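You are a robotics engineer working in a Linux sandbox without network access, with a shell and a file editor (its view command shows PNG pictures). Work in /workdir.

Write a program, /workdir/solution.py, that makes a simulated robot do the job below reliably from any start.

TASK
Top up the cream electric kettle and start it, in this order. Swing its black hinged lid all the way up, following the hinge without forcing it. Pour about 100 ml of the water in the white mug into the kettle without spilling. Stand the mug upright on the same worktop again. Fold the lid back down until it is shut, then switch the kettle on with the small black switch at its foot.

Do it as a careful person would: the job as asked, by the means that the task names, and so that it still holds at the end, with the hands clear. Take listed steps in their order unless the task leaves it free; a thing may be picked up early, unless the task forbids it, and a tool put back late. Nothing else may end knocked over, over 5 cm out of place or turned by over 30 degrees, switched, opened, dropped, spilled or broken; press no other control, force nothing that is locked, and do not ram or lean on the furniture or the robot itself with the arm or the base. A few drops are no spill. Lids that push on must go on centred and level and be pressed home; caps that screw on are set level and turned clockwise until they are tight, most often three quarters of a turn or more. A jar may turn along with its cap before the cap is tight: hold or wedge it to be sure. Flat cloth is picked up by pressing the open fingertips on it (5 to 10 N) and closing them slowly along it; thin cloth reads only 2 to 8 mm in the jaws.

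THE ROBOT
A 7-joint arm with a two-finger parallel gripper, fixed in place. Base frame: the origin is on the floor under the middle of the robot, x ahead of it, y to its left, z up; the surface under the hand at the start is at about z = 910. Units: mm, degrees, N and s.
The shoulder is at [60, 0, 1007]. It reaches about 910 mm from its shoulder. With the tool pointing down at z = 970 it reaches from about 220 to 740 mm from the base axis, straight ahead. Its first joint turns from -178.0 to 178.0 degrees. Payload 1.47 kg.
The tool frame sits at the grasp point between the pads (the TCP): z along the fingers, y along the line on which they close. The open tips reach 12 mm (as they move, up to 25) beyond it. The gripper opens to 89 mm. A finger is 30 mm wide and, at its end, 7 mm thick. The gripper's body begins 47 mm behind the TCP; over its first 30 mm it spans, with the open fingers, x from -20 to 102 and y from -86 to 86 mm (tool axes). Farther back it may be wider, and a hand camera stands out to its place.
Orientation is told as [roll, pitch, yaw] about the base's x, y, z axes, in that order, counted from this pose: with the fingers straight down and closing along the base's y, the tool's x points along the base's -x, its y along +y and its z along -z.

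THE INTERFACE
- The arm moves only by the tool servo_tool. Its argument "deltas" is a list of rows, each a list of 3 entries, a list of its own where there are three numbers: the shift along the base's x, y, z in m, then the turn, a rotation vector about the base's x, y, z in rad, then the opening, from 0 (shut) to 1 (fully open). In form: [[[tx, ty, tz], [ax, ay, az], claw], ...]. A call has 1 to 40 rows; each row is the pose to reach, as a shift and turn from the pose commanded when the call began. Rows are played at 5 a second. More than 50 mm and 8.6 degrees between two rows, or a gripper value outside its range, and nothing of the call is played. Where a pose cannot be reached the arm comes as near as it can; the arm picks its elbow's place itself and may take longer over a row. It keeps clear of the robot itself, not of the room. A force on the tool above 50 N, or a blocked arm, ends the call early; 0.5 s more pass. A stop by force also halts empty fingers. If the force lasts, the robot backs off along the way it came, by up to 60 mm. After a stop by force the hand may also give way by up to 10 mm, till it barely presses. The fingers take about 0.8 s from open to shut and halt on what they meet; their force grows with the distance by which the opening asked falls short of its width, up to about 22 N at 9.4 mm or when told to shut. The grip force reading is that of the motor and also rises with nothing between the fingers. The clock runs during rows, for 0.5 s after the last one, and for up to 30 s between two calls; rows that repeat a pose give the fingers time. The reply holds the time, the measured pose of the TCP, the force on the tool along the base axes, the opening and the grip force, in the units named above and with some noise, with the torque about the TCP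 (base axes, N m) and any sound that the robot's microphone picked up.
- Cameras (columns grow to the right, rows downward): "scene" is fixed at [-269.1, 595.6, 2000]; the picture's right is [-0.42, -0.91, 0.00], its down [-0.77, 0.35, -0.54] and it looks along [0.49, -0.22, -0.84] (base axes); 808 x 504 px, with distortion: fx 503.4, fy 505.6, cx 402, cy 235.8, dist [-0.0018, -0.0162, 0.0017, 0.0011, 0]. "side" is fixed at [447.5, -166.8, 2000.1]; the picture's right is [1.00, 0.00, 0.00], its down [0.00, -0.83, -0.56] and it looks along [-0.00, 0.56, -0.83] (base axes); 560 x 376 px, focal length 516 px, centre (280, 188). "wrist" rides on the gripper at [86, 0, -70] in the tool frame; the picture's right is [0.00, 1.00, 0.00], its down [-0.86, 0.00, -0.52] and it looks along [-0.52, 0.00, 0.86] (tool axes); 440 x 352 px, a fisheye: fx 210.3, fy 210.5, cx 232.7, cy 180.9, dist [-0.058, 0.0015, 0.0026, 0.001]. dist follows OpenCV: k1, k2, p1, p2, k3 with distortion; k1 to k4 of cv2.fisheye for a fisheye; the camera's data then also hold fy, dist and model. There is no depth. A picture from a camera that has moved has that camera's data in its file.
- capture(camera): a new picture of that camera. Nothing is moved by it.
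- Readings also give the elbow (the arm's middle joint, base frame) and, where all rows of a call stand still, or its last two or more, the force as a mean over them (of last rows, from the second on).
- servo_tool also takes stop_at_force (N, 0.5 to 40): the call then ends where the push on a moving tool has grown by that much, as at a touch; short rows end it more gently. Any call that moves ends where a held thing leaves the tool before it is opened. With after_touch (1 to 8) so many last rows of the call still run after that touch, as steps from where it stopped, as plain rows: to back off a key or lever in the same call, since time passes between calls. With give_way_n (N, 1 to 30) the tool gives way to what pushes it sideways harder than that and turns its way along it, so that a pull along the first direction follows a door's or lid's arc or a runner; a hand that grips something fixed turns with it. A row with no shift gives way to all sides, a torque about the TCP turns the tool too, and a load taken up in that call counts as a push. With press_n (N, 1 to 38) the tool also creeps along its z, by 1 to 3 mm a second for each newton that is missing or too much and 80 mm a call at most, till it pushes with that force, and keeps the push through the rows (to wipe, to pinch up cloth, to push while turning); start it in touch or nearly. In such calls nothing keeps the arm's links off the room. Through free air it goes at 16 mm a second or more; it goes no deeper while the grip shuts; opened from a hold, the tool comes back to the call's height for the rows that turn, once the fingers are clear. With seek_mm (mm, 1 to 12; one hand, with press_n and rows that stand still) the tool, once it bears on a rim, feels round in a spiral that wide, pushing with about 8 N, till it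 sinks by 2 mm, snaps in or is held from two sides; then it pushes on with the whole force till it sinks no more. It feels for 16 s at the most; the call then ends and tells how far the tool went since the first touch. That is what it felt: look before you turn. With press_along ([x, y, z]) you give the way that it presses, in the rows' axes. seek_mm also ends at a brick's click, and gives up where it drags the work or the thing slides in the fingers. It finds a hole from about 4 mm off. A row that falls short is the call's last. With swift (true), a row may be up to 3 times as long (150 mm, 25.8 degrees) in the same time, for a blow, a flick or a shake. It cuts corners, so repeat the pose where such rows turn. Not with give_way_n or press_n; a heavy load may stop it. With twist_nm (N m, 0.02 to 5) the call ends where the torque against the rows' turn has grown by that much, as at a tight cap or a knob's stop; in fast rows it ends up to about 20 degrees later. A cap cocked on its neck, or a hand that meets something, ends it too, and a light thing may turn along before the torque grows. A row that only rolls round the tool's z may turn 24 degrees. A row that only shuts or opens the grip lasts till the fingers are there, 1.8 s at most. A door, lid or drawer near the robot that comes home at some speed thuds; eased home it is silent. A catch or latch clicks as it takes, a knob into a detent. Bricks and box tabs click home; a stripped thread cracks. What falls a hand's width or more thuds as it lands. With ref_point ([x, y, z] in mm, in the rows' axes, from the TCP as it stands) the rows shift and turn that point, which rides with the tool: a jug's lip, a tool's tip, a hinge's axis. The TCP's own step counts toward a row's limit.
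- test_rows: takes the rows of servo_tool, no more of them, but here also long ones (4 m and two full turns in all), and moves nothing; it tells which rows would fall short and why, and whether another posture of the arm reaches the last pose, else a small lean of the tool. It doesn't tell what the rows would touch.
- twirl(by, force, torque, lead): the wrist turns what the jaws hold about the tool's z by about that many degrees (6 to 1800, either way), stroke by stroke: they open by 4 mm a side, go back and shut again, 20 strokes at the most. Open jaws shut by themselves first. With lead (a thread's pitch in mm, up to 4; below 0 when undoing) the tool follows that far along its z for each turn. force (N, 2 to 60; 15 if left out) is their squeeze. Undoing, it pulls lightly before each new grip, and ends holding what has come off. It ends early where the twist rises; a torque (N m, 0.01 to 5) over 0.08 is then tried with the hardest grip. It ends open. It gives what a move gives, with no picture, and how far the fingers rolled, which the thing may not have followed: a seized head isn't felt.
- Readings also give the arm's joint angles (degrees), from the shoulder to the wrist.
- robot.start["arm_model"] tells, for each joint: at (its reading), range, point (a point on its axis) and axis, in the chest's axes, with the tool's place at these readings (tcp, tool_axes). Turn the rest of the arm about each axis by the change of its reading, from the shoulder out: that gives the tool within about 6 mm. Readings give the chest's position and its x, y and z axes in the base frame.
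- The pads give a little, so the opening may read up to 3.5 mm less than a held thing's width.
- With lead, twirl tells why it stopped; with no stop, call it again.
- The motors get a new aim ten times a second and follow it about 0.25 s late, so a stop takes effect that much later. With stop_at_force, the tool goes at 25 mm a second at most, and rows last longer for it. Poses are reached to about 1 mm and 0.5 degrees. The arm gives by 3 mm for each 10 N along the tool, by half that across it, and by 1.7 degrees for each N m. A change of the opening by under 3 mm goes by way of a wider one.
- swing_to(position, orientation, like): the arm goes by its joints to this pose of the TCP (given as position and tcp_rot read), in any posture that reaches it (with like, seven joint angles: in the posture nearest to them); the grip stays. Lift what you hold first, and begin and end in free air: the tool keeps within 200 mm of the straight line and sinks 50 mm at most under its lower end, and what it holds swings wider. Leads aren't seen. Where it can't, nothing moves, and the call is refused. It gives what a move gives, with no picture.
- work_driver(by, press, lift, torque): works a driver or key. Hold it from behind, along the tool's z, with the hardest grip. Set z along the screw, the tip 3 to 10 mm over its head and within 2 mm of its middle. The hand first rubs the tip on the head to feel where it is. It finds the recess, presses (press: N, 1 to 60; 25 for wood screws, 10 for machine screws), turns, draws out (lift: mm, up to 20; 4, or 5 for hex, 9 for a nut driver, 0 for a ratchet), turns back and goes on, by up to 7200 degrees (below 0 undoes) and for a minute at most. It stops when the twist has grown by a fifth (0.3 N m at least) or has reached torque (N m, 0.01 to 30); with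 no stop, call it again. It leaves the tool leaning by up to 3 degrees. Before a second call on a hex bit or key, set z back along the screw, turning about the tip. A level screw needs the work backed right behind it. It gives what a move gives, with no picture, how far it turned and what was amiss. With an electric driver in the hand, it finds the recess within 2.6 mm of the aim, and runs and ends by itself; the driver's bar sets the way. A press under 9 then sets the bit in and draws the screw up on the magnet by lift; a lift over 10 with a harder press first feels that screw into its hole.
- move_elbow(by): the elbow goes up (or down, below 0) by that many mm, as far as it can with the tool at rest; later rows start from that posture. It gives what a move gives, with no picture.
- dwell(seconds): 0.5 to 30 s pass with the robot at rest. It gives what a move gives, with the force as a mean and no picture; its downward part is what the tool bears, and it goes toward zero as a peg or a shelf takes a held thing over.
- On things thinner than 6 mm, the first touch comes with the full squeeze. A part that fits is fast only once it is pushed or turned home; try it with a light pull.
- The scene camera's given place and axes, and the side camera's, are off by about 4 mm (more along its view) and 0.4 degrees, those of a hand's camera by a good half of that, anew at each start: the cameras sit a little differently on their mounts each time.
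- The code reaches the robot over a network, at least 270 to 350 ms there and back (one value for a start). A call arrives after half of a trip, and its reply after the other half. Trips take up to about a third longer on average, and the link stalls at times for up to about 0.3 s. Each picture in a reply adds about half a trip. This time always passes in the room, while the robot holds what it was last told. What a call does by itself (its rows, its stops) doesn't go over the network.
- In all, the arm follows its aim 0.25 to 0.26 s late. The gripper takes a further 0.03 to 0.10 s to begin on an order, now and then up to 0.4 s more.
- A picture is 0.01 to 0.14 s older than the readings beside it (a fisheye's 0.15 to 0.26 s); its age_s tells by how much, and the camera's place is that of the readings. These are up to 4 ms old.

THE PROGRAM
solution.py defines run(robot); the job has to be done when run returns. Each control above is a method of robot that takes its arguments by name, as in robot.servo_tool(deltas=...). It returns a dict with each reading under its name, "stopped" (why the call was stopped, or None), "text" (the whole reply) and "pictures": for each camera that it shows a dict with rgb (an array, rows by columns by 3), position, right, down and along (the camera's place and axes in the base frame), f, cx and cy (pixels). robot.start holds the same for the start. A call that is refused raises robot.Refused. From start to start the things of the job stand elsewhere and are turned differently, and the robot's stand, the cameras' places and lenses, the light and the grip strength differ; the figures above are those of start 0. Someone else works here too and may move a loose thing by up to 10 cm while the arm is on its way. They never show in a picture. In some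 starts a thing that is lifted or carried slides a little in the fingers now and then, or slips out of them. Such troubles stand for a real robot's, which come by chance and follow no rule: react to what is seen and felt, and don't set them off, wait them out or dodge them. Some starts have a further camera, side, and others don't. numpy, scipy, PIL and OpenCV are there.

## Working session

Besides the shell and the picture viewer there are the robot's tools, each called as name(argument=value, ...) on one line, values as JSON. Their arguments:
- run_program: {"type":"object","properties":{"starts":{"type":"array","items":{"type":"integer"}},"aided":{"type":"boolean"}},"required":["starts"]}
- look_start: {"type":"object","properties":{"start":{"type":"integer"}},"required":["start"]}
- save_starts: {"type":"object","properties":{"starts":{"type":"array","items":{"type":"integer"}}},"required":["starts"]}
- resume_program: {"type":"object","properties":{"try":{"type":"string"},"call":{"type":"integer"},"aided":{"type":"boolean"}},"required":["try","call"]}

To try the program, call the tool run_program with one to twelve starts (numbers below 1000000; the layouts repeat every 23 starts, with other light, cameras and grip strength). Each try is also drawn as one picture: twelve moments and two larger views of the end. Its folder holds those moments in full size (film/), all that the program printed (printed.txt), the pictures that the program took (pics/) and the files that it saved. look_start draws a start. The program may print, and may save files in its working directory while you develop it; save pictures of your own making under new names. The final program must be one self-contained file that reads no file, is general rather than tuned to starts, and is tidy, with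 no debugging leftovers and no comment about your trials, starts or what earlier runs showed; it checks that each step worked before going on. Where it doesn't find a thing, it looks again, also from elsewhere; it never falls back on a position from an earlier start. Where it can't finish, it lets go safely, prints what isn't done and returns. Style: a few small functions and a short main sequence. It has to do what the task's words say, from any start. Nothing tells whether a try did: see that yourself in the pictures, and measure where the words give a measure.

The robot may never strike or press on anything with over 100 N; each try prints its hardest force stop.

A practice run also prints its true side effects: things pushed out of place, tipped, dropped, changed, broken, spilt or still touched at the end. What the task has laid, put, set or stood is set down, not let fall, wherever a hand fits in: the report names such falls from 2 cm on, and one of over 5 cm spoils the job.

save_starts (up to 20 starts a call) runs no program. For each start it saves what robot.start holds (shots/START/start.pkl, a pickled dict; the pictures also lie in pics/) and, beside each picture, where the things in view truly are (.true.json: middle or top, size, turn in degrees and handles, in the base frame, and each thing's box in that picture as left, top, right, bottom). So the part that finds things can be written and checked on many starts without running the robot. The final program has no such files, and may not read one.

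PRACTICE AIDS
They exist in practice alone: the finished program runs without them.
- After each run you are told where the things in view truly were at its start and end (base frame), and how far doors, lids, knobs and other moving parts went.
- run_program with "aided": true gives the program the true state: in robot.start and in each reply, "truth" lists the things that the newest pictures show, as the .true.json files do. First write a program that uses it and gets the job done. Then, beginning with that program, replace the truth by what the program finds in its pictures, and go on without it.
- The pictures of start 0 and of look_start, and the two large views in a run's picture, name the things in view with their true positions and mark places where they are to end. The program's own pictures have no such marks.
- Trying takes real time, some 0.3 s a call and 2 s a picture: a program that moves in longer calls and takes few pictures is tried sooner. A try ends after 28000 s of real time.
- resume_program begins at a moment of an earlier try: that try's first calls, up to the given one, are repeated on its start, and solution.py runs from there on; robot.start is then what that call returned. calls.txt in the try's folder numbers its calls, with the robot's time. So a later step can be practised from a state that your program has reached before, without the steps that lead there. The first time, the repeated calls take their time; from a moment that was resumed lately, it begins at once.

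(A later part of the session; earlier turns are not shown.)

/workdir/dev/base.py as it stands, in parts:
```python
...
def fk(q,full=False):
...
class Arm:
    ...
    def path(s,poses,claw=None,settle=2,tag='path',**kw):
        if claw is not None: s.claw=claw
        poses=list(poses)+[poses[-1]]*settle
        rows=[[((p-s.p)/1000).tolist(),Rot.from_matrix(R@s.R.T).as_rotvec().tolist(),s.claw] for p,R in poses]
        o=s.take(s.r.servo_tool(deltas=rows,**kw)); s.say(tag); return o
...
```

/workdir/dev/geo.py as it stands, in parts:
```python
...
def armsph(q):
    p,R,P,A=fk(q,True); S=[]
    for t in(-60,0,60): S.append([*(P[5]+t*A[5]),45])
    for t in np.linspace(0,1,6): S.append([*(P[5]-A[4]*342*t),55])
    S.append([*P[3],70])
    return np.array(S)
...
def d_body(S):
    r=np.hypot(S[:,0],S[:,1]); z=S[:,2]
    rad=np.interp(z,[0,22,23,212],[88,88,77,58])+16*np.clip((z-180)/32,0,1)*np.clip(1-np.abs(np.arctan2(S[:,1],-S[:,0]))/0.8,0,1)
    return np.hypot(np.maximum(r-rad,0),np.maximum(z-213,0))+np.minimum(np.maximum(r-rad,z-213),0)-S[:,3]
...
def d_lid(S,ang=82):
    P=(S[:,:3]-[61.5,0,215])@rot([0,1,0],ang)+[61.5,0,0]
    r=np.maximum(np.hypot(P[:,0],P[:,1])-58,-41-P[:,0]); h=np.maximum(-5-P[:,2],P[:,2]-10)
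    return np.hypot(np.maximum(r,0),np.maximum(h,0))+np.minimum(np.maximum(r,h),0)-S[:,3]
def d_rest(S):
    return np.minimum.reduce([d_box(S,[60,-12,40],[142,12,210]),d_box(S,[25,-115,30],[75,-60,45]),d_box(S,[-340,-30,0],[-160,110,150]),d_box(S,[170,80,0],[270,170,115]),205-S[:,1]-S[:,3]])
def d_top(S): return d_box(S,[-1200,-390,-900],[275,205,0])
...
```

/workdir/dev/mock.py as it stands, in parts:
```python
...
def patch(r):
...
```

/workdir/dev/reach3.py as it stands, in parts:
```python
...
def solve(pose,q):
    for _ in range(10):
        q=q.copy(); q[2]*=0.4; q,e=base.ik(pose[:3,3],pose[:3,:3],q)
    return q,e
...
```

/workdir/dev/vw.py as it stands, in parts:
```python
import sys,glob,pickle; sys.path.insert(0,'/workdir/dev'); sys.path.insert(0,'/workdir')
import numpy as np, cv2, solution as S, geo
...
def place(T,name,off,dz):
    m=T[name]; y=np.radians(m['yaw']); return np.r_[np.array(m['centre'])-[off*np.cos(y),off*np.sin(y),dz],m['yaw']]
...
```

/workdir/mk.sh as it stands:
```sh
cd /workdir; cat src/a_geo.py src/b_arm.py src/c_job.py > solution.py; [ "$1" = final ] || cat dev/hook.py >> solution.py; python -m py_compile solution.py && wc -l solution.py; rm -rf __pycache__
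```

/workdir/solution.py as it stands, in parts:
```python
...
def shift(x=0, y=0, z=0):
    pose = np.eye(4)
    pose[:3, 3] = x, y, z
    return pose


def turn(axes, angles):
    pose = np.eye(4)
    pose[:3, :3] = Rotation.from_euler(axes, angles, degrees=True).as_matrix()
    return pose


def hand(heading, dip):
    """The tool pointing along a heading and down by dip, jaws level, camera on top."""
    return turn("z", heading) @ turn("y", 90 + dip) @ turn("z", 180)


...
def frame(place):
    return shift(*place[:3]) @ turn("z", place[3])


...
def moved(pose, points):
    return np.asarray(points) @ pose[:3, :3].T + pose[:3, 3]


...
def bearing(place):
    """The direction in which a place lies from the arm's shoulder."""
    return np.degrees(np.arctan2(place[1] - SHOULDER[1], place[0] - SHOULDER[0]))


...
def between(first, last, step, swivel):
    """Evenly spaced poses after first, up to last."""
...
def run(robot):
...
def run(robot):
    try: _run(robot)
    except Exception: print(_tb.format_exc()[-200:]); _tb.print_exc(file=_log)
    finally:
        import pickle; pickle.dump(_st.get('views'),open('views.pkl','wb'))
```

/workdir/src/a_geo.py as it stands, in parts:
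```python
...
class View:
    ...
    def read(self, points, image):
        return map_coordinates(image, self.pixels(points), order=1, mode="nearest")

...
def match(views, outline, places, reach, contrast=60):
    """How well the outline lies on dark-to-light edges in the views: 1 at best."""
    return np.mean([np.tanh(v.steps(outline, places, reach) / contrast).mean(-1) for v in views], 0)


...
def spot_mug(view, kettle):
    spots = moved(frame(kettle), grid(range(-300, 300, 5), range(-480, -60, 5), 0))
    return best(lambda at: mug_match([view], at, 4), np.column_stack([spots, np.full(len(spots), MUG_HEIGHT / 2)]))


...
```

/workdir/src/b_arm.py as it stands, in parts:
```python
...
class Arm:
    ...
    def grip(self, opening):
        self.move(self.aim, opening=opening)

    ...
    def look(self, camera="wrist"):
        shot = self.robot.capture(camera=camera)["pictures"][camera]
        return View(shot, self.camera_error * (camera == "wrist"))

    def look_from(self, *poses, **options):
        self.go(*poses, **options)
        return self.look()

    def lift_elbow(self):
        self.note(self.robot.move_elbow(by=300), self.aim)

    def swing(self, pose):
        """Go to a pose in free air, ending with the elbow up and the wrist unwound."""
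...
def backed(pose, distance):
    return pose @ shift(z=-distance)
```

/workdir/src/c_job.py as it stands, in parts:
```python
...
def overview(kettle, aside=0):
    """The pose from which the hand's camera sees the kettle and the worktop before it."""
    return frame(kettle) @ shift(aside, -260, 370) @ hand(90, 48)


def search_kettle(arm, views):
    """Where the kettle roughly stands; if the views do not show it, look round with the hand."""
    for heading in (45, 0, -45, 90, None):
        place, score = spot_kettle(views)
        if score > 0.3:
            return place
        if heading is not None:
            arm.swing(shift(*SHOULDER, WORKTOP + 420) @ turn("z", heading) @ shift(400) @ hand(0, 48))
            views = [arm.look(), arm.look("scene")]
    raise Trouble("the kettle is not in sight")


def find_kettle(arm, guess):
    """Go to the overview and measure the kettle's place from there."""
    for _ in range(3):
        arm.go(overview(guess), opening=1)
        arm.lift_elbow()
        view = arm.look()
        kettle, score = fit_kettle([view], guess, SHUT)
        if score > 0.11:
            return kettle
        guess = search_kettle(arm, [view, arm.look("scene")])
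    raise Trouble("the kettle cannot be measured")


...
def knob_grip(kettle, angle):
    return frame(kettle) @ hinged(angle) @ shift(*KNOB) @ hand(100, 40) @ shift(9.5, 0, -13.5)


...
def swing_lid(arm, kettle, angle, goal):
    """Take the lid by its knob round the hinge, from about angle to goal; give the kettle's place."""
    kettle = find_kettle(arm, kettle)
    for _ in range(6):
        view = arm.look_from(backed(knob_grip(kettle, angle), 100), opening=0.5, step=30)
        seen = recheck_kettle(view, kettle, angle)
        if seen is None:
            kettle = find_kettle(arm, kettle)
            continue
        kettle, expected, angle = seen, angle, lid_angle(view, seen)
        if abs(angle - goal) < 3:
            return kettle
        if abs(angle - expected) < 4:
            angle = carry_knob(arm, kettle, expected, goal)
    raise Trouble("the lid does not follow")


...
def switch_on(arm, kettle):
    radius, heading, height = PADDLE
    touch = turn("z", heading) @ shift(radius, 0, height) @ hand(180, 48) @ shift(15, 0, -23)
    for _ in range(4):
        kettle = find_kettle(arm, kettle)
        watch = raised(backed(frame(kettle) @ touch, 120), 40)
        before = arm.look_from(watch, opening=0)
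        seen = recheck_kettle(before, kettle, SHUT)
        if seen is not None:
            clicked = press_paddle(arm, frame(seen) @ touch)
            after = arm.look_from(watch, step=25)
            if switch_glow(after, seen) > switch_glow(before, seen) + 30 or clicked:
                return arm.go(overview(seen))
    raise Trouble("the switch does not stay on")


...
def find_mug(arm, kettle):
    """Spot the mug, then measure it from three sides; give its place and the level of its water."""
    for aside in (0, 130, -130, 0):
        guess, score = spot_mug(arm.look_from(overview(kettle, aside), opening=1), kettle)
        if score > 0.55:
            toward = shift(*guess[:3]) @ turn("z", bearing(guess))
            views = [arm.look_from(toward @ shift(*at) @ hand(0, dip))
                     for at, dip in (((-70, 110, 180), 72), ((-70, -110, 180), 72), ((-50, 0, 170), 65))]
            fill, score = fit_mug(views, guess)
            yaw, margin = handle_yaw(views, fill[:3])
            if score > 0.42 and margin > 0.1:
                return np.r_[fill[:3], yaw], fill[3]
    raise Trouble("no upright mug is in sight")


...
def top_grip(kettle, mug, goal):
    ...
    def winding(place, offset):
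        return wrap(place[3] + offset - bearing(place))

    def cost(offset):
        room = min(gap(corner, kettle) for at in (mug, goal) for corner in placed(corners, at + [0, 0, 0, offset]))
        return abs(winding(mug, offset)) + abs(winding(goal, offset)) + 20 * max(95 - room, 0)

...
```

```bash
cd /workdir && cat > dev/ikfit.py <<'E'
import re,glob,sys
sys.path.insert(0,'dev')
from base import *
def load(f):
    rows=[]
    for l in open(f):
        m=re.match(r'#(\d+) (\S+) ([\d.]+) e \[(.*?)\] q (.*?) F',l)
        if m: rows.append((int(m[1]),m[2],np.array([int(x) for x in m[5].split()],float),float(m[3])))
    return rows
def track(q0,q1,W=np.ones(7),n=40):
    p0,Ra=fk(q0);p1,Rb=fk(q1);w=Rot.from_matrix(Rb@Ra.T).as_rotvec();q=q0.copy()
    for k in np.arange(1,n+1)/n:
        p=p0+(p1-p0)*k;R=Rot.from_rotvec(w*k).as_matrix()@Ra
        for _ in range(2):
            pp,RR,P,A=fk(q,True)
            e=np.r_[p-pp,200*Rot.from_matrix(R@RR.T).as_rotvec()]
            J=np.vstack([np.cross(A,pp-P).T,200*A.T])*W
            q=q+W*np.degrees(J.T@np.linalg.solve(J@J.T+1*np.eye(6),e))
    return q
if __name__=='__main__':
  for f in ['runs/022_start109/log.txt','runs/022_start110/log.txt']:
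    r=load(f)
    for a,b in zip(r[2:],r[3:]):
        if np.abs(a[2]-b[2]).max()>12: print(b[0],b[1][-22:],a[2].astype(int),'->',b[2].astype(int),'d',(b[2]-track(a[2],b[2])).round().astype(int))
E
python dev/ikfit.py | sed -E 's/ +/ /g'
```

```text
8 swing_lid/look_from [ 48 -33 5 114 -2 58 7] -> [ 51 -6 0 104 6 32 -8] d [-1 0 1 0 0 0 0]
14 arry_knob/follow_hinge [51 10 1 96 6 24 -7] -> [ 44 9 6 95 29 26 -20] d [0 0 0 0 0 0 0]
15 arry_knob/follow_hinge [ 44 9 6 95 29 26 -20] -> [ 38 9 8 93 50 31 -29] d [0 0 0 0 0 0 0]
16 arry_knob/follow_hinge [ 38 9 8 93 50 31 -29] -> [ 32 10 9 93 67 38 -35] d [-1 0 1 0 0 0 0]
17 arry_knob/follow_hinge [ 32 10 9 93 67 38 -35] -> [ 28 11 9 93 82 45 -38] d [0 0 0 0 0 0 0]
24 find_mug/look_from [ 13 5 5 109 101 71 -39] -> [ 6 -41 30 111 27 63 -11] d [0 0 0 0 0 0 0]
26 find_mug/look_from [ 6 -41 30 111 27 63 -11] -> [ 23 -61 32 138 30 80 -9] d [ 1 1 0 0 -1 0 1]
28 find_mug/look_from [ 23 -61 32 138 30 80 -9] -> [ 14 -47 8 139 16 73 -35] d [0 0 0 0 0 0 0]
30 find_mug/look_from [ 14 -47 8 139 16 73 -35] -> [ 20 -60 20 147 28 68 -24] d [-1 0 0 0 1 0 -1]
32 shift_mug/look_from [ 20 -60 20 147 28 68 -24] -> [ 14 -27 32 127 14 77 -16] d [ 3 1 -2 0 -1 0 1]
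37 shift_mug/carry [ 15 -27 33 133 15 71 -15] -> [ 19 7 42 105 -5 70 58] d [ 9 -1 -10 0 2 0 -2]
40 ready_mug/shift_mug [ 20 8 41 107 -5 67 58] -> [ 26 14 42 66 -10 103 60] d [ 0 0 -1 0 0 0 0]
41 find_mug/look_from [ 26 14 42 66 -10 103 60] -> [ 27 -35 20 112 11 59 1] d [-1 0 1 0 1 0 0]
43 find_mug/look_from [ 27 -35 20 112 11 59 1] -> [ 34 -25 34 122 13 62 4] d [0 0 0 0 0 0 0]
45 find_mug/look_from [ 34 -25 34 122 13 62 4] -> [ 27 -20 13 122 12 62 -23] d [0 0 0 0 0 0 0]
49 top_up/look_from [ 32 -26 23 130 15 50 -11] -> [ 49 -11 36 130 -55 62 -71] d [ 9 2 -8 0 -2 2 1]
54 pour_from/carry [ 44 -5 32 130 -64 55 -68] -> [ 45 -14 30 112 -48 67 -94] d [-1 0 1 0 0 0 0]
56 pour/carry [ 45 -14 30 112 -48 67 -94] -> [ 43 21 24 72 -45 53 -66] d [ 1 0 -2 0 1 0 0]
63 stand_mug/carry [ 43 19 25 74 -45 53 -65] -> [ 43 6 29 85 -42 61 -82] d [0 0 0 0 0 0 0]
65 stand_mug/carry [ 43 6 29 85 -42 61 -82] -> [ 45 -14 30 112 -48 67 -95] d [0 0 0 0 0 0 0]
67 stand_mug/carry [ 45 -14 30 112 -48 67 -95] -> [ 43 -6 33 129 -62 56 -71] d [0 0 0 0 0 0 0]
73 top_up [ 47 -11 37 130 -55 62 -71] -> [43 5 19 82 -2 93 17] d [ 8 0 -9 0 1 0 -1]
74 swing_lid/find_kettle [43 5 19 82 -2 93 17] -> [ 42 -33 10 113 0 58 8] d [ 1 0 -1 0 -1 0 1]
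77 swing_lid/look_from [ 42 -33 10 113 0 58 8] -> [ 62 9 -47 109 106 77 -38] d [0 0 0 0 0 0 0]
85 arry_knob/follow_hinge [ 79 15 -50 93 91 54 -39] -> [ 85 14 -51 92 78 46 -38] d [0 0 1 0 0 0 0]
86 arry_knob/follow_hinge [ 85 14 -51 92 78 46 -38] -> [ 91 14 -52 93 64 38 -35] d [-1 0 1 0 0 0 0]
87 arry_knob/follow_hinge [ 91 14 -52 93 64 38 -35] -> [100 16 -58 94 50 33 -31] d [ 1 1 -2 0 1 1 -1]
88 arry_knob/follow_hinge [100 16 -58 94 50 33 -31] -> [107 19 -63 95 37 29 -27] d [-1 0 1 0 -1 0 0]
92 swing_lid/look_from [115 14 -69 99 29 28 -23] -> [ 159 14 -115 103 32 35 -24] d [-2 1 1 0 1 0 -1]
94 switch_on/find_kettle [ 159 14 -115 103 32 35 -24] -> [ 175 40 -143 112 37 60 -20] d [ 2 -1 -1 0 -2 -1 1]
8 swing_lid/look_from [ 42 -25 0 108 1 55 -1] -> [ 45 4 -6 92 20 36 -27] d [0 0 1 0 0 0 0]
14 arry_knob/follow_hinge [ 46 20 -4 82 22 31 -26] -> [ 38 21 1 78 37 37 -31] d [0 0 0 0 0 0 0]
15 arry_knob/follow_hinge [ 38 21 1 78 37 37 -31] -> [ 31 22 5 74 50 43 -32] d [0 0 1 0 0 0 0]
25 find_mug/look_from [ -1 24 15 85 92 73 -33] -> [ 4 -28 25 107 24 59 -19] d [ 3 1 -2 0 -2 -1 1]
27 find_mug/look_from [ 4 -28 25 107 24 59 -19] -> [ -1 -16 44 114 10 60 5] d [ 2 0 -1 0 -1 0 1]
29 find_mug/look_from [ -1 -16 44 114 10 60 5] -> [ -7 -12 24 113 12 61 -22] d [ 1 0 -1 0 0 0 0]
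31 find_mug/look_from [ -7 -12 24 113 12 61 -22] -> [ -4 -18 34 122 15 48 -11] d [-2 0 1 0 1 0 -1]
33 shift_mug/look_from [ -4 -18 34 122 15 48 -11] -> [ 17 16 22 86 -6 79 172] d [ 24 -6 -32 0 12 -2 -8]
39 shift_mug/carry [ 17 16 21 92 -6 73 172] -> [ 62 13 -17 96 4 72 1] d [ 55 -4 -63 0 17 -1 -11]
43 ready_mug/shift_mug [ 62 13 -16 98 4 69 -5] -> [ 56 22 -14 52 5 107 -5] d [-2 0 3 0 -1 0 1]
44 find_mug/look_from [ 56 22 -14 52 5 107 -5] -> [ 61 -25 -14 107 -8 56 2] d [ 3 0 -2 0 -2 0 1]
46 find_mug/look_from [ 61 -25 -14 107 -8 56 2] -> [ 63 -13 -1 116 -5 60 17] d [-2 0 2 0 1 0 0]
48 find_mug/look_from [ 63 -13 -1 116 -5 60 17] -> [ 56 -14 -21 116 -1 60 -13] d [ 1 0 -1 0 0 0 0]
50 find_mug/look_from [ 56 -14 -21 116 -1 60 -13] -> [ 59 -16 -10 124 -4 47 2] d [-1 0 1 0 0 0 0]
52 top_up/look_from [ 59 -16 -10 124 -4 47 2] -> [ 74 -12 -4 133 -67 54 -75] d [ 5 0 -5 0 -1 1 0]
57 pour_from/carry [ 68 -3 -8 129 -73 44 -73] -> [ 74 -11 -10 112 -56 60 -100] d [ 3 0 -3 0 -1 1 0]
59 pour/carry [ 74 -11 -10 112 -56 60 -100] -> [ 62 27 -18 64 -13 43 -90] d [ 2 0 -3 0 2 0 -1]
66 stand_mug/carry [ 61 27 -15 64 -15 44 -89] -> [ 67 10 -14 82 -28 50 -99] d [-1 0 1 0 0 0 0]
68 stand_mug/carry [ 67 10 -14 82 -28 50 -99] -> [ 77 -12 -13 112 -57 60 -100] d [ 5 0 -4 0 -1 1 0]
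70 stand_mug/carry [ 77 -12 -13 112 -57 60 -100] -> [ 72 -5 -12 129 -72 45 -75] d [-2 0 2 0 0 0 0]
76 top_up [ 75 -12 -5 133 -67 54 -75] -> [ 72 14 -29 73 7 95 -1] d [ 11 1 -14 0 3 0 -2]
77 swing_lid/find_kettle [ 72 14 -29 73 7 95 -1] -> [ 75 -28 -24 108 -17 56 9] d [ 2 0 -1 0 -1 0 1]
78 find_kettle/lift_elbow [ 75 -28 -24 108 -17 56 9] -> [ 59 -26 -13 108 -7 55 2] d [-16 2 11 0 10 -2 -7]
80 swing_lid/look_from [ 59 -26 -13 108 -7 55 2] -> [ 45 32 -49 86 116 93 -29] d [-1 0 1 0 -1 0 0]
97 switch_on/find_kettle [109 31 -93 88 66 55 -48] -> [ 142 44 -138 104 56 76 -39] d [0 0 0 0 0 0 0]
98 find_kettle/lift_elbow [ 142 44 -138 104 56 76 -39] -> [ 172 31 -148 106 33 62 -26] d [ 30 -13 -10 2 -23 -15 13]
100 switch_on/look_from [ 172 31 -148 106 33 62 -26] -> [ 149 0 -126 106 42 53 -73] d [-28 0 28 0 0 0 0]
102 switch_on/press_paddle [ 149 0 -126 106 42 53 -73] -> [ 162 -23 -125 109 20 27 -61] d [-3 -2 4 0 -4 -1 3]
107 switch_on/look_from [ 160 -23 -123 109 20 28 -60] -> [ 134 0 -112 107 42 54 -73] d [-2 0 2 0 0 0 0]
109 switch_on [ 134 0 -112 107 42 54 -73] -> [ 142 45 -138 104 56 76 -38] d [0 0 0 0 0 0 0]
```

```bash
cd /workdir && cat dev/mock.py; cat dev/geo.py | head -60; cat shots/0/pics/*wrist*.true.json | head -c 1500; ls shots/0 shots/0/pics
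```

```text
import sys,pickle,importlib; sys.path.insert(0,'/workdir')
import numpy as np
from scipy.spatial.transform import Rotation as Rot
import solution as S
ST=pickle.load(open('/workdir/shots/0/start.pkl','rb'))
KG=np.array([S.knob_grip(np.zeros(4),a) for a in range(83)]); TL=S.tilt_leaving(np.arange(300.))
S.View=lambda *a:None
class Robot:
    class Refused(Exception): pass
    def __init__(s,fault=None):
        s.start=ST; s.P=S.shift(*ST['position'])@S.turn('xyz',ST['tcp_rot'])@S.turn('y',180); s.w=88.7; s.n=0; s.fault=fault or (lambda s:None)
        s.k=np.array([531.7,501.3,910,-45]); s.M=S.frame([346,270,910,165]); s.hold=None; s.lid=0; s.knob=False; s.v=150; s.txt=''; s.block=False; s.on=False
    def rep(s,stopped=None):
        s.n+=1; s.fault(s)
        return {'position':s.P[:3,3].tolist(),'tcp_rot':Rot.from_matrix((s.P@S.turn('y',180))[:3,:3]).as_euler('xyz',degrees=True).tolist(),'gripper_width':s.w,'stopped':stopped,'text':s.txt,'wrist_force':[0,0,0],'wrist_torque':[0,0,0],'time':s.n,'joint angles':[0]*7,'mean force':[0,0,-(2.85+s.v*.00981)*(s.hold is not None)]}
    def servo_tool(s,deltas,stop_at_force=None):
        assert 1<=len(deltas)<=40; P0=s.P.copy(); s.txt=''
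        if s.block: s.block-=1; return s.rep('blocked')
        for t,r,c in deltas:
            P=S.shift(*np.array(t)*1000)@P0; P[:3,:3]=Rot.from_rotvec(r).as_matrix()@P0[:3,:3]
            assert np.linalg.norm((P-s.P)[:3,3])<=50 and np.degrees(np.linalg.norm(S.rotation_between(P,s.P)))<=8.6
            if s.hold is not None:
                M=P@s.hold
                if M[2,3]<909.5 and stop_at_force: return s.rep('force')
                assert M[2,3]>905; s.M=M; tilt=np.degrees(np.arccos(min(M[2,2],1)))-7
                s.v=min(s.v,float(np.abs(TL-tilt).argmin())) if tilt>50 else s.v
            s.P=P
            if s.knob: s.lid=int(np.abs(S.frame(s.k)@KG-P).max((1,2)).argmin())
        c=deltas[-1][2]; G=np.linalg.inv(s.M)@s.P
        if c==0 and s.w>80 and np.hypot(*G[:2,3])<12 and abs(G[2,3]-70)<10: s.hold=np.linalg.inv(G); s.w=78
        elif c>0.9 and s.hold is not None:
            assert s.M[2,3]<914 and s.M[2,2]>.99,'DROPPED'; s.hold=None; s.w=88.7
        elif s.hold is None:
            s.knob=c==0.2 and np.abs(S.knob_grip(s.k,s.lid)-s.P).max()<6; s.w=23.5 if s.knob else c*88.7
        if c==0 and s.hold is None and s.P[2,3]<985 and S.gap(s.P[:3,3],s.k)<150 and stop_at_force: s.txt='click'; s.on=True
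        return s.rep()
    def dwell(s,seconds): return s.rep()
    def move_elbow(s,by): return s.rep()
    def swing_to(s,position,orientation,like): s.P=S.shift(*position)@S.turn('xyz',orientation)@S.turn('y',180); return s.rep()
    def capture(s,camera): s.n+=1; s.fault(s); return {'pictures':{camera:ST['pictures'][camera]}}
def patch(r):
    real={n:getattr(S,n) for n in('fit_mug','mug_offset')}
    S.spot_kettle=lambda v:(r.k.copy(),.5); S.camera_error=lambda *a:(np.zeros(3),.5)
    S.fit_kettle=lambda v,g,l:(r.k.copy(),.3) if S.gap(g,r.k)<15 else (g,0.02); S.lid_angle=lambda *a:r.lid
    S.spot_mug=lambda *a:(np.r_[r.M[:3,3],47],.8)
    S.fit_mug=lambda v,g:(np.r_[r.M[:3,3],6+r.v/3.63],.5) if S.gap(g,r.M[:3,3])<15 else (g,.1)
    S.handle_yaw=lambda *a:(np.degrees(np.arctan2(r.M[1,0],r.M[0,0])),.4)
    S.mug_offset=lambda v,p:(r.M-p)[:3,3] if np.abs((r.M-p)[:3,3]).max()<16 else None
    S.switch_glow=lambda *a:0
def go(name,fault=None,quiet=False):
    r=Robot(fault); patch(r); S.run(r); ok=r.on and r.lid==0 and abs(r.v-50)<12 and r.hold is None
    if not quiet or not ok: print(name,'calls',r.n,'lid',r.lid,'v',r.v,'on',r.on,'held',r.hold is not None)
    return r
if __name__=='__main__':
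    import io,contextlib
    N=go('plain').n
    def at(n,f): return lambda s:f(s) if s.n==n else None
    def mv(s):
        if s.hold is None: s.M=S.shift(40,-50)@s.M
    def mk(s):
        if not s.knob: s.k=s.k+[30,-20,0,0]
    def slip(s):
        if s.hold is not None and s.M[2,3]<940: s.hold=None; s.w=0; s.M[2,3]=910
    def blk(s): s.block=1
    for nm,f in(('mug moved',mv),('kettle moved',mk),('slip',slip),('blocked',blk)):
        res={}
        for n in range(2,N):
            o=io.StringIO()
            with contextlib.redirect_stdout(o):
                try: go('',at(n,f),True)
                except AssertionError as e: print('ASSERT',e)
            res.setdefault(' '.join(w for w in o.getvalue().split() if not w.isdigit()),[]).append(n)
        print('==',nm)
        for k,v in res.items(): print('  ',k[:170],v if len(v)<9 else len(v))
import sys; sys.path.insert(0,'dev')
from base import *
import json,glob
def hand(w=77):
    S=[]
    for s in(-1,1):
        for x in(-11,11):
            for z in(9,-8,-22): S.append([x,s*(w/2+3.5),z,5])
            S.append([x*.7,s*(w/2+11),-32,9]); S.append([x*.5,s*(w/2+27),-49,10])
        S.append([0,s*(w/2+35),-68,8]); S.append([0,s*30,-67,22]); S.append([0,s*20,-100,31]); S.append([-43,s*18,-92,15]);S.append([-43,s*18,-111,15])
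    S+=[[0,0,-67,22],[0,0,-135,43],[0,0,-170,40],[0,47,-162,10],[86,0,-82,21],[58,0,-106,8],[0,0,-210,42],[0,0,-247,42]]
    return np.array(S,float)
def armsph(q):
    p,R,P,A=fk(q,True); S=[]
    for t in(-60,0,60): S.append([*(P[5]+t*A[5]),45])
    for t in np.linspace(0,1,6): S.append([*(P[5]-A[4]*342*t),55])
    S.append([*P[3],70])
    return np.array(S)
def mugsph(hz=None):
    S=[[36*np.cos(t),36*np.sin(t),z,3] for t in np.radians(np.arange(0,360,15)) for z in(3,20,35,50,65,80,92)]
    if hz is not None:
        for r,z in((50,80),(64,76),(71,62),(68,45),(58,30),(45,21)): S.append([*(r*hd(hz)[:2]),z,6])
    return np.array(S,float)
def place(S,p,R): return np.c_[S[:,:3]@R.T+p,S[:,3]]
# kettle frame: x = handle direction, origin on the worktop
def d_body(S):
    r=np.hypot(S[:,0],S[:,1]); z=S[:,2]
    rad=np.interp(z,[0,22,23,212],[88,88,77,58])+16*np.clip((z-180)/32,0,1)*np.clip(1-np.abs(np.arctan2(S[:,1],-S[:,0]))/0.8,0,1)
    return np.hypot(np.maximum(r-rad,0),np.maximum(z-213,0))+np.minimum(np.maximum(r-rad,z-213),0)-S[:,3]
def d_box(S,lo,hi):
    d=np.maximum(np.array(lo)-S[:,:3],S[:,:3]-hi); return np.linalg.norm(np.maximum(d,0),axis=1)+np.minimum(d.max(1),0)-S[:,3]
def d_lid(S,ang=82):
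    P=(S[:,:3]-[61.5,0,215])@rot([0,1,0],ang)+[61.5,0,0]
    r=np.maximum(np.hypot(P[:,0],P[:,1])-58,-41-P[:,0]); h=np.maximum(-5-P[:,2],P[:,2]-10)
    return np.hypot(np.maximum(r,0),np.maximum(h,0))+np.minimum(np.maximum(r,h),0)-S[:,3]
def d_rest(S):
    return np.minimum.reduce([d_box(S,[60,-12,40],[142,12,210]),d_box(S,[25,-115,30],[75,-60,45]),d_box(S,[-340,-30,0],[-160,110,150]),d_box(S,[170,80,0],[270,170,115]),205-S[:,1]-S[:,3]])
def d_top(S): return d_box(S,[-1200,-390,-900],[275,205,0])
def layouts():
    L=[]
    for s in range(23):
        th={}
        for f in glob.glob(f'shots/{s}/pics/*.true.json'):
            for t in json.load(open(f))['things']: th[t['name']]=t
        k=th['kettle'];m=th['white mug']
        K=np.array(k['centre'])-31.5*hd(k['yaw']);K[2]=910;M=np.array(m['centre'])-18*hd(m['yaw']);M[2]=910
        L.append((K,k['yaw'],M,m['yaw']))
    return L
{"time_s": 0.0, "things": [{"name": "kettle lid", "centre": [534.0, 499.0, 1125.0], "handles": [[522.0, 510.0, 1148.0]], "moves": "turns", "axis": [0.71, 0.71, 0.0], "pivot": [575.0, 457.0, 1125.0], "now": -0.0, "shut_open": [0.0, 82.0], "box": [336, 241, 359, 267]}, {"name": "white mug", "centre": [354.0, 286.0, 957.0], "size": [116.0, 78.0, 95.0], "yaw": 65.0, "tilt": 0, "foot_top_z": [910.0, 1005.0], "handles": [[377.0, 335.0, 965.0]], "box": [231, 138, 278, 185]}, {"name": "kettle", "centre": [554.0, 479.0, 1024.0], "size": [219.0, 156.0, 196.0], "yaw": -45.0, "tilt": 0, "foot_top_z": [926.0, 1122.0], "handles": [[620.0, 412.0, 1039.0]], "box": [285, 189, 368, 279]}, {"name": "right wash counter worktop", "top": [396.0, 506.0, 910.0], "size": [747.0, 596.0], "yaw": -45.0}, {"name": "kettle switch", "centre": [503.0, 393.0, 948.0], "handles": [[501.0, 388.0, 952.0]], "moves": "turns", "axis":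 [0.97, -0.26, 0.0], "pivot": [513.0, 431.0, 948.0], "now": 0.0, "shut_open": [0.0, 14.0], "box": [283, 204, 299, 213]}]}shots/0:
pics
start.pkl

shots/0/pics:
000_scene.json
000_scene.png
000_scene.true.json
000_side.json
000_side.png
000_side.true.json
000_wrist.json
000_wrist.png
000_wrist.true.json
```

```bash
cd /workdir && sh mk.sh final && cat > dev/kin.py <<'E'
import sys,pickle,json,glob,io,contextlib,inspect; sys.path.insert(0,'/workdir/dev'); sys.path.insert(0,'/workdir')
import numpy as np
from scipy.spatial.transform import Rotation as Rot
import mock, base as B, geo as G
S=mock.S
def layout(s):
    th={}
    for f in glob.glob(f'/workdir/shots/{s}/pics/*.true.json'):
        for t in json.load(open(f))['things']: th[t['name']]=t
    k=th['kettle'];m=th['white mug']
    K=np.array(k['centre'])-31.5*B.hd(k['yaw']);K[2]=910;M=np.array(m['centre'])-18*B.hd(m['yaw']);M[2]=910
    return np.r_[K,k['yaw']],np.r_[M,m['yaw']]
def step(q,P,it=4):
    for _ in range(it):
        pp,RR,Pj,A=B.fk(q,True)
        e=np.r_[P[:3,3]-pp,200*Rot.from_matrix(P[:3,:3]@RR.T).as_rotvec()]
        if np.linalg.norm(e)<.2: break
        J=np.vstack([np.cross(A,pp-Pj).T,200*A.T])
        q=np.clip(q+np.degrees(J.T@np.linalg.solve(J@J.T+25*np.eye(6),e)),B.LIM[:,0],B.LIM[:,1])
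    return q,np.linalg.norm(e)
def who(): return '/'.join([f.function for f in inspect.stack(0)[2:12] if f.filename.endswith('solution.py') and f.function not in('rows','move','go','run','look_from','carry','grip','settle')][:2][::-1])
class Robot(mock.Robot):
    def __init__(s,n,mug=None):
        super().__init__(); s.start=pickle.load(open(f'/workdir/shots/{n}/start.pkl','rb')); s.k,m=layout(n); s.M=S.frame(m if mug is None else mug(s.k,m))
        s.P=S.shift(*s.start['position'])@S.turn('xyz',s.start['tcp_rot'])@S.turn('y',180)
        s.q,_=B.ik(s.P[:3,3],s.P[:3,:3],s.start['joint angles']); s.trace=[]; s.swings=[]
    def rep(s,stopped=None):
        r=super().rep(stopped); r['joint angles']=list(s.q); return r
    def servo_tool(s,deltas,stop_at_force=None):
        P0=s.P.copy(); w=who(); a=P0
        for t,r,c in deltas:
            P=S.shift(*np.array(t)*1000)@P0; P[:3,:3]=Rot.from_rotvec(r).as_matrix()@P0[:3,:3]
            if s.hold is not None and (P@s.hold)[2,3]<909.5 and stop_at_force: break
            for X in S.between(a,P,20,4): s.q,e=step(s.q,X)
            a=P; s.trace.append((w,s.q.copy(),e,s.clear(s.q)))
        return super().servo_tool(deltas,stop_at_force)
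    def clear(s,q,arm=True):
        p,R=B.fk(q); Sp=G.armsph(q) if arm else np.vstack([G.place(G.hand(88),p,R),G.armsph(q)])
        K=np.c_[S.moved(np.linalg.inv(S.frame(s.k)),Sp[:,:3]),Sp[:,3]]
        d=min(G.d_body(K).min(),G.d_lid(K,s.lid).min(),G.d_rest(K).min(),G.d_top(K).min())
        if s.hold is None:
            Mm=S.moved(np.linalg.inv(s.M),Sp[:,:3]); d=min(d,(np.hypot(np.maximum(np.hypot(*Mm[:,:2].T)-60,0),np.maximum(Mm[:,2]-95,0))-Sp[:,3]).min())
        return d
    def swing_to(s,position,orientation,like):
        r0=s.q.copy(); P=S.shift(*position)@S.turn('xyz',orientation)@S.turn('y',180)
        q,e=B.ik(P[:3,3],P[:3,:3],like); p0=s.P[:3,3]; d=P[:3,3]-p0
        Q=[r0+(q-r0)*k for k in np.linspace(0,1,15)]; ps=np.array([B.fk(x)[0] for x in Q])-p0
        dev=np.linalg.norm(ps-np.clip(ps@d/max(d@d,1e-6),0,1)[:,None]*d,axis=1).max(); cl=[s.clear(x,False) for x in Q]
        s.swings.append((who(),r0,q,dev,min(cl),min(cl[0],cl[-1]),e)); s.q=q
        return super().swing_to(position,orientation,like)
def go(n,mug=None):
    r=Robot(n,mug); mock.patch(r); o=io.StringIO()
    with contextlib.redirect_stdout(o): S.run(r)
    r.out=o.getvalue(); return r
def summary(n,mug=None):
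    r=go(n,mug); T=r.trace[2:]; Q=np.array([t[1] for t in T]); m=np.minimum(Q-B.LIM[:,0],B.LIM[:,1]-Q)
    i,j=np.unravel_index(m.argmin(),m.shape); k=np.abs(Q[:,2]).argmax(); e=max(T,key=lambda t:t[2]); c=min(T,key=lambda t:t[3])
    sw=r.swings[1:]; s=''
    if sw:
        a=min(sw,key=lambda x:x[4]); s=' | swings %d dev %d clear %d (ends %d) %s'%(len(sw),max(x[3] for x in sw),a[4],a[5],a[0])
    return '%2d b%4d margin %3d J%d %s | J3 %4d %s | e %.0f | arm clear %d %s%s %s'%(n,S.bearing(r.k),m[i,j],j+1,T[i][0][-20:],Q[k,2],T[k][0][-20:],e[2],c[3],c[0][-12:],s,'' if r.on else r.out)
if __name__=='__main__':
    from multiprocessing import Pool
    with Pool() as p: print('\n'.join(p.map(summary,range(int(sys.argv[1]),int(sys.argv[2])))))
E
nproc; time python dev/kin.py 0 23
```

```text
726 solution.py
2
 0 b  46 margin  36 J4 ready_mug/find_mug | J3  -95 itch_on/press_paddle | e 0 | arm clear 124 press_paddle 
 1 b  46 margin  17 J1 itch_on/press_paddle | J3 -146 witch_on/find_kettle | e 0 | arm clear 118 press_paddle 
 2 b  42 margin  27 J3 ready_mug/find_mug | J3  147 ready_mug/find_mug | e 0 | arm clear 120 press_paddle 
 3 b  46 margin  25 J2 swing_lid | J3  149 ready_mug/find_mug | e 0 | arm clear 120 d/carry_knob 
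 4 b  46 margin  28 J4 ready_mug/find_mug | J3   62 ready_mug/shift_mug | e 0 | arm clear 119 press_paddle 
 5 b  46 margin  18 J7 ready_mug/shift_mug | J3  141 wing_lid/find_kettle | e 0 | arm clear 125 follow_hinge 
 6 b  42 margin  24 J7 ready_mug/shift_mug | J3   58 ready_mug/shift_mug | e 0 | arm clear 121 press_paddle 
 7 b  46 margin   0 J1 itch_on/press_paddle | J3 -151 switch_on | e 4 | arm clear 119 press_paddle 
 8 b  50 margin  27 J3 ready_mug/find_mug | J3  147 ready_mug/find_mug | e 0 | arm clear 119 press_paddle 
 9 b   2 margin  18 J3 switch_on | J3 -156 switch_on | e 0 | arm clear 119 press_paddle 
10 b  46 margin   0 J1 itch_on/press_paddle | J3 -150 switch_on | e 4 | arm clear 119 press_paddle 
11 b  42 margin  19 J7 ready_mug/shift_mug | J3  139 ready_mug/find_mug | e 0 | arm clear 120 press_paddle 
12 b  46 margin  34 J4 top_up | J3  -82 itch_on/press_paddle | e 0 | arm clear 124 press_paddle 
13 b  50 margin   0 J1 itch_on/press_paddle | J3 -137 witch_on/find_kettle | e 16 | arm clear 120 press_paddle 
14 b  50 margin  24 J2 swing_lid | J3  148 wing_lid/find_kettle | e 0 | arm clear 121 d/carry_knob 
15 b  42 margin  37 J4 top_up | J3  -98 itch_on/press_paddle | e 0 | arm clear 124 press_paddle 
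16 b  51 margin  32 J4 ready_mug/find_mug | J3   82 pour_from/stand_mug | e 1 | arm clear 119 press_paddle 
17 b  50 margin   0 J1 itch_on/press_paddle | J3 -146 switch_on | e 3 | arm clear 118 press_paddle 
18 b  42 margin   0 J7 ready_mug/shift_mug | J3 -118 itch_on/press_paddle | e 34 | arm clear 118 follow_hinge 
19 b  46 margin  24 J7 ready_mug/shift_mug | J3  149 ready_mug/find_mug | e 0 | arm clear 120 d/carry_knob 
20 b  42 margin  30 J7 ready_mug/shift_mug | J3   76 pour_from/stand_mug | e 0 | arm clear 113 om/stand_mug 
21 b  46 margin  38 J1 itch_on/press_paddle | J3  -94 itch_on/press_paddle | e 0 | arm clear 126 press_paddle 
22 b  46 margin  33 J4 top_up | J3  -79 itch_on/press_paddle | e 0 | arm clear 121 press_paddle 
real	0m23.118s
user	0m43.077s
sys	0m0.277s
```

```bash
cd /workdir && cp -r src /tmp/src_022 && python - <<'E'
import re
p='src/c_job.py'; s=open(p).read()
s=s.replace('''        arm.go(overview(guess), opening=1)
        arm.lift_elbow()
        view = arm.look()
''','''        view = survey(arm, guess)
''')
s=s.replace('''def search_kettle(arm, views):''','''def survey(arm, kettle, aside=0):
    """Look from the overview. Swinging there also undoes the twist that straight moves build up in the arm."""
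    arm.swing(overview(kettle, aside))
    arm.grip(1)
    return arm.look()


def search_kettle(arm, views):''')
s=s.replace("spot_mug(arm.look_from(overview(kettle, aside), opening=1), kettle)","spot_mug(survey(arm, kettle, aside), kettle)")
s=s.replace("return arm.go(overview(seen))","return arm.swing(overview(seen))")
open(p,'w').write(s)
E
sh mk.sh final; time python dev/kin.py 0 23
```

```text
731 solution.py
 0 b  46 margin  35 J4 ready_mug/find_mug | J3 -110 swing_lid | e 0 | arm clear 120 press_paddle | swings 6 dev 142 clear 11 (ends 78) survey/swing 
 1 b  46 margin  33 J4 ready_mug/find_mug | J3 -110 swing_lid | e 0 | arm clear 120 press_paddle | swings 6 dev 142 clear 11 (ends 78) survey/swing 
 2 b  42 margin  36 J4 ready_mug/find_mug | J3  -65 swing_lid | e 0 | arm clear 120 press_paddle | swings 6 dev 80 clear 39 (ends 57) survey/swing 
 3 b  46 margin   0 J7 ready_mug/shift_mug | J3 -110 swing_lid | e 0 | arm clear 120 press_paddle | swings 6 dev 142 clear 11 (ends 78) survey/swing 
 4 b  46 margin  17 J1 swing_lid | J3 -128 swing_lid | e 0 | arm clear 119 press_paddle | swings 6 dev 201 clear -13 (ends 78) survey/swing 
 5 b  46 margin  30 J7 ready_mug/shift_mug | J3  -70 swing_lid | e 0 | arm clear 119 press_paddle | swings 6 dev 85 clear 40 (ends 57) survey/swing 
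 6 b  42 margin  14 J1 swing_lid | J3 -133 swing_lid | e 0 | arm clear 121 press_paddle | swings 6 dev 188 clear -6 (ends 78) survey/swing 
 7 b  46 margin  28 J4 ready_mug/find_mug | J3 -110 swing_lid | e 0 | arm clear 120 press_paddle | swings 6 dev 142 clear 11 (ends 78) survey/swing 
 8 b  50 margin  38 J4 ready_mug/find_mug | J3  -74 swing_lid | e 0 | arm clear 119 press_paddle | swings 6 dev 92 clear 40 (ends 57) survey/swing 
 9 b   2 margin  31 J4 ready_mug/find_mug | J3 -116 swing_lid | e 0 | arm clear 120 press_paddle | swings 6 dev 206 clear 0 (ends 78) survey/swing 
10 b  46 margin  36 J1 swing_lid | J3 -110 swing_lid | e 0 | arm clear 120 press_paddle | swings 6 dev 144 clear 10 (ends 78) survey/swing 
11 b  42 margin  28 J7 ready_mug/shift_mug | J3  -65 swing_lid | e 0 | arm clear 120 follow_hinge | swings 6 dev 80 clear 39 (ends 57) survey/swing 
12 b  46 margin  19 J1 swing_lid | J3 -127 swing_lid | e 0 | arm clear 119 press_paddle | swings 6 dev 203 clear -11 (ends 78) survey/swing 
13 b  50 margin  42 J4 ready_mug/find_mug | J3  -74 swing_lid | e 0 | arm clear 119 press_paddle | swings 6 dev 92 clear 40 (ends 57) survey/swing 
14 b  50 margin  39 J1 swing_lid | J3 -110 swing_lid | e 0 | arm clear 119 press_paddle | swings 6 dev 179 clear 0 (ends 78) survey/swing 
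15 b  42 margin  34 J1 swing_lid | J3 -112 swing_lid | e 0 | arm clear 121 press_paddle | swings 6 dev 117 clear 18 (ends 78) survey/swing 
16 b  51 margin  31 J4 ready_mug/find_mug | J3  -84 ry_knob/follow_hinge | e 0 | arm clear 118 press_paddle | swings 6 dev 77 clear 44 (ends 57) survey/swing 
17 b  50 margin  32 J4 ready_mug/find_mug | J3 -110 swing_lid | e 0 | arm clear 119 press_paddle | swings 6 dev 179 clear 0 (ends 78) survey/swing 
18 b  42 margin   0 J7 ready_mug/shift_mug | J3  -65 swing_lid | e 24 | arm clear 118 follow_hinge | swings 6 dev 80 clear 39 (ends 57) survey/swing 
19 b  46 margin   0 J7 ready_mug/shift_mug | J3 -110 swing_lid | e 6 | arm clear 120 press_paddle | swings 6 dev 142 clear 11 (ends 78) survey/swing 
20 b  42 margin  34 J1 swing_lid | J3 -112 swing_lid | e 0 | arm clear 121 press_paddle | swings 6 dev 117 clear 18 (ends 78) survey/swing 
21 b  46 margin  36 J1 swing_lid | J3 -110 swing_lid | e 0 | arm clear 120 press_paddle | swings 6 dev 144 clear 10 (ends 78) survey/swing 
22 b  46 margin  19 J1 swing_lid | J3 -127 swing_lid | e 0 | arm clear 119 press_paddle | swings 6 dev 203 clear -11 (ends 78) survey/swing 
real	0m20.973s
user	0m39.343s
sys	0m0.192s
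```

```bash
cd /workdir && python - <<'E'
p='src/c_job.py'; s=open(p).read()
s=s.replace('''        view = arm.look_from(backed(knob_grip(kettle, angle), 100), opening=0.5, step=30)
''','''        watch = backed(knob_grip(kettle, angle), 100)
        if first:
            arm.swing(backed(watch, 30))
        first = False
        view = arm.look_from(watch, opening=0.5, step=30)
''').replace('''    kettle = find_kettle(arm, kettle)
    for _ in range(6):
        watch''','''    kettle = find_kettle(arm, kettle)
    first = True
    for _ in range(6):
        watch''')
s=s.replace("return abs(winding(mug, offset)) + abs(winding(goal, offset)) + 20 * max(95 - room, 0)","return np.hypot(winding(mug, offset), winding(goal, offset)) + 20 * max(95 - room, 0)")
open(p,'w').write(s)
E
sh mk.sh final; time python dev/kin.py 0 23; python - <<'E'
import sys; sys.path.insert(0,'/workdir/dev')
import kin,numpy as np
for n in (0,18):
  r=kin.go(n)
  for w in r.swings: print(w[0],w[1].round().astype(int),w[2].round().astype(int),np.round(w[3:]))
E
```

```text
736 solution.py
 0 b  46 margin  27 J1 swing_lid | J3 -112 swing_lid | e 0 | arm clear 120 press_paddle | swings 8 dev 122 clear 15 (ends 78) survey/swing 
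 1 b  46 margin  27 J1 swing_lid | J3 -112 swing_lid | e 0 | arm clear 120 press_paddle | swings 8 dev 122 clear 15 (ends 78) survey/swing 
 2 b  42 margin  36 J4 ready_mug/find_mug | J3  -79 swing_lid | e 0 | arm clear 120 press_paddle | swings 8 dev 77 clear 41 (ends 57) survey/swing 
 3 b  46 margin  27 J1 swing_lid | J3 -112 swing_lid | e 0 | arm clear 120 press_paddle | swings 8 dev 122 clear 15 (ends 78) survey/swing 
 4 b  46 margin  27 J4 ready_mug/find_mug | J3  -66 swing_lid | e 0 | arm clear 119 press_paddle | swings 8 dev 80 clear 45 (ends 57) survey/swing 
 5 b  46 margin  38 J4 ready_mug/shift_mug | J3  -84 swing_lid | e 0 | arm clear 119 press_paddle | swings 8 dev 84 clear 42 (ends 57) survey/swing 
 6 b  42 margin  30 J4 pour_from/take_mug | J3  -62 ry_knob/follow_hinge | e 0 | arm clear 121 press_paddle | swings 8 dev 83 clear 45 (ends 57) survey/swing 
 7 b  46 margin  27 J1 swing_lid | J3 -112 swing_lid | e 0 | arm clear 120 press_paddle | swings 8 dev 122 clear 15 (ends 78) survey/swing 
 8 b  50 margin  38 J4 ready_mug/find_mug | J3  -87 swing_lid | e 0 | arm clear 119 press_paddle | swings 8 dev 89 clear 37 (ends 78) survey/swing 
 9 b   2 margin  31 J4 ready_mug/find_mug | J3 -120 swing_lid | e 0 | arm clear 120 press_paddle | swings 8 dev 151 clear 9 (ends 78) survey/swing 
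10 b  46 margin  27 J1 swing_lid | J3 -113 swing_lid | e 0 | arm clear 120 press_paddle | swings 8 dev 123 clear 15 (ends 78) survey/swing 
11 b  42 margin  46 J4 top_up | J3  -79 swing_lid | e 0 | arm clear 120 follow_hinge | swings 8 dev 77 clear 41 (ends 57) survey/swing 
12 b  46 margin  36 J4 pour_from/take_mug | J3  -66 swing_lid | e 0 | arm clear 119 press_paddle | swings 8 dev 80 clear 45 (ends 57) survey/swing 
13 b  50 margin  42 J4 ready_mug/find_mug | J3  -87 swing_lid | e 0 | arm clear 119 press_paddle | swings 8 dev 89 clear 37 (ends 78) survey/swing 
14 b  50 margin  28 J1 swing_lid | J3 -109 swing_lid | e 0 | arm clear 119 press_paddle | swings 8 dev 133 clear 11 (ends 78) survey/swing 
15 b  42 margin  28 J1 swing_lid | J3 -115 swing_lid | e 0 | arm clear 121 press_paddle | swings 8 dev 112 clear 20 (ends 78) survey/swing 
16 b  51 margin  31 J4 ready_mug/find_mug | J3  -67 swing_lid/carry_knob | e 0 | arm clear 118 press_paddle | swings 8 dev 78 clear 44 (ends 57) survey/swing 
17 b  50 margin  28 J1 swing_lid | J3 -109 swing_lid | e 0 | arm clear 119 press_paddle | swings 8 dev 133 clear 11 (ends 78) survey/swing 
18 b  42 margin  34 J4 ready_mug/shift_mug | J3  -79 swing_lid | e 0 | arm clear 118 follow_hinge | swings 8 dev 77 clear 41 (ends 57) survey/swing 
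19 b  46 margin  27 J1 swing_lid | J3 -112 swing_lid | e 0 | arm clear 120 press_paddle | swings 8 dev 122 clear 15 (ends 78) survey/swing 
20 b  42 margin  28 J1 swing_lid | J3 -115 swing_lid | e 0 | arm clear 121 press_paddle | swings 8 dev 112 clear 20 (ends 78) survey/swing 
21 b  46 margin  27 J1 swing_lid | J3 -113 swing_lid | e 0 | arm clear 120 press_paddle | swings 8 dev 123 clear 15 (ends 78) survey/swing 
22 b  46 margin  34 J4 ready_mug/find_mug | J3  -66 swing_lid | e 0 | arm clear 119 press_paddle | swings 8 dev 80 clear 45 (ends 57) survey/swing 
get_ready/swing [  54  -13    1   64    0  128 -125] [ 46 -34   2 114  -1  57   3] [ 10. 236. 236.   0.]
survey/swing [ 46 -34   2 114  -1  57   3] [ 46 -34   2 114  -1  57   3] [  0. 236. 236.   0.]
swing_lid/swing [ 46 -34   2 114  -1  57   3] [ 54 -10  -8 105  11  36 -16] [  8. 105. 105.   0.]
survey/swing [ 19  10  -8 103 100  78 -37] [ 46 -34   2 114  -1  57   3] [79. 46. 57.  0.]
survey/swing [ 57   9  -5  70   1 101  23] [ 46 -34   2 114  -1  57   3] [13. 89. 89.  0.]
survey/swing [64  2 -9 86  0 92 10] [ 46 -34   2 114  -1  57   3] [ 13. 110. 110.   0.]
swing_lid/swing [ 46 -34   2 114  -1  57   3] [ 58  14 -56 106 106  90 -36] [87. 64. 82.  0.]
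survey/swing [ 147   18 -113  102   44   41  -36] [ 46 -34   2 114  -1  57   3] [123.  16.  79.   0.]
switch_on/swing [ 72 -17 -40 122  26  43 -60] [ 46 -34   2 114  -1  57   3] [11. 97. 97.  0.]
get_ready/swing [ 76  -8   5  60   1 128 -99] [ 44 -24  -2 108   2  55  -4] [ 55. 236. 236.   0.]
survey/swing [ 44 -24  -2 108   2  55  -4] [ 44 -24  -2 108   2  55  -4] [  0. 236. 236.   0.]
swing_lid/swing [ 44 -24  -2 108   2  55  -4] [ 51   1 -12  93  20  39 -26] [  7. 105. 105.   0.]
survey/swing [  6  24   6  85  95  76 -33] [ 44 -24  -2 108   2  55  -4] [78. 42. 57.  0.]
survey/swing [  35   22   19   53   -7  106 -114] [ 44 -24  -2 108   2  55  -4] [ 24. 115. 115.   0.]
survey/swing [ 58  12 -12  73   2  95   2] [ 44 -24  -2 108   2  55  -4] [ 14. 110. 110.   0.]
swing_lid/swing [ 44 -24  -2 108   2  55  -4] [ 38  27 -41  88 110  93 -31] [75. 66. 82.  0.]
survey/swing [107  17 -79  89  47  45 -41] [ 44 -24  -2 108   2  55  -4] [59. 61. 79.  0.]
switch_on/swing [ 55   0 -33 106  42  53 -73] [ 44 -24  -2 108   2  55  -4] [ 9. 96. 96.  0.]
real	0m30.408s
user	0m56.688s
sys	0m0.290s
```

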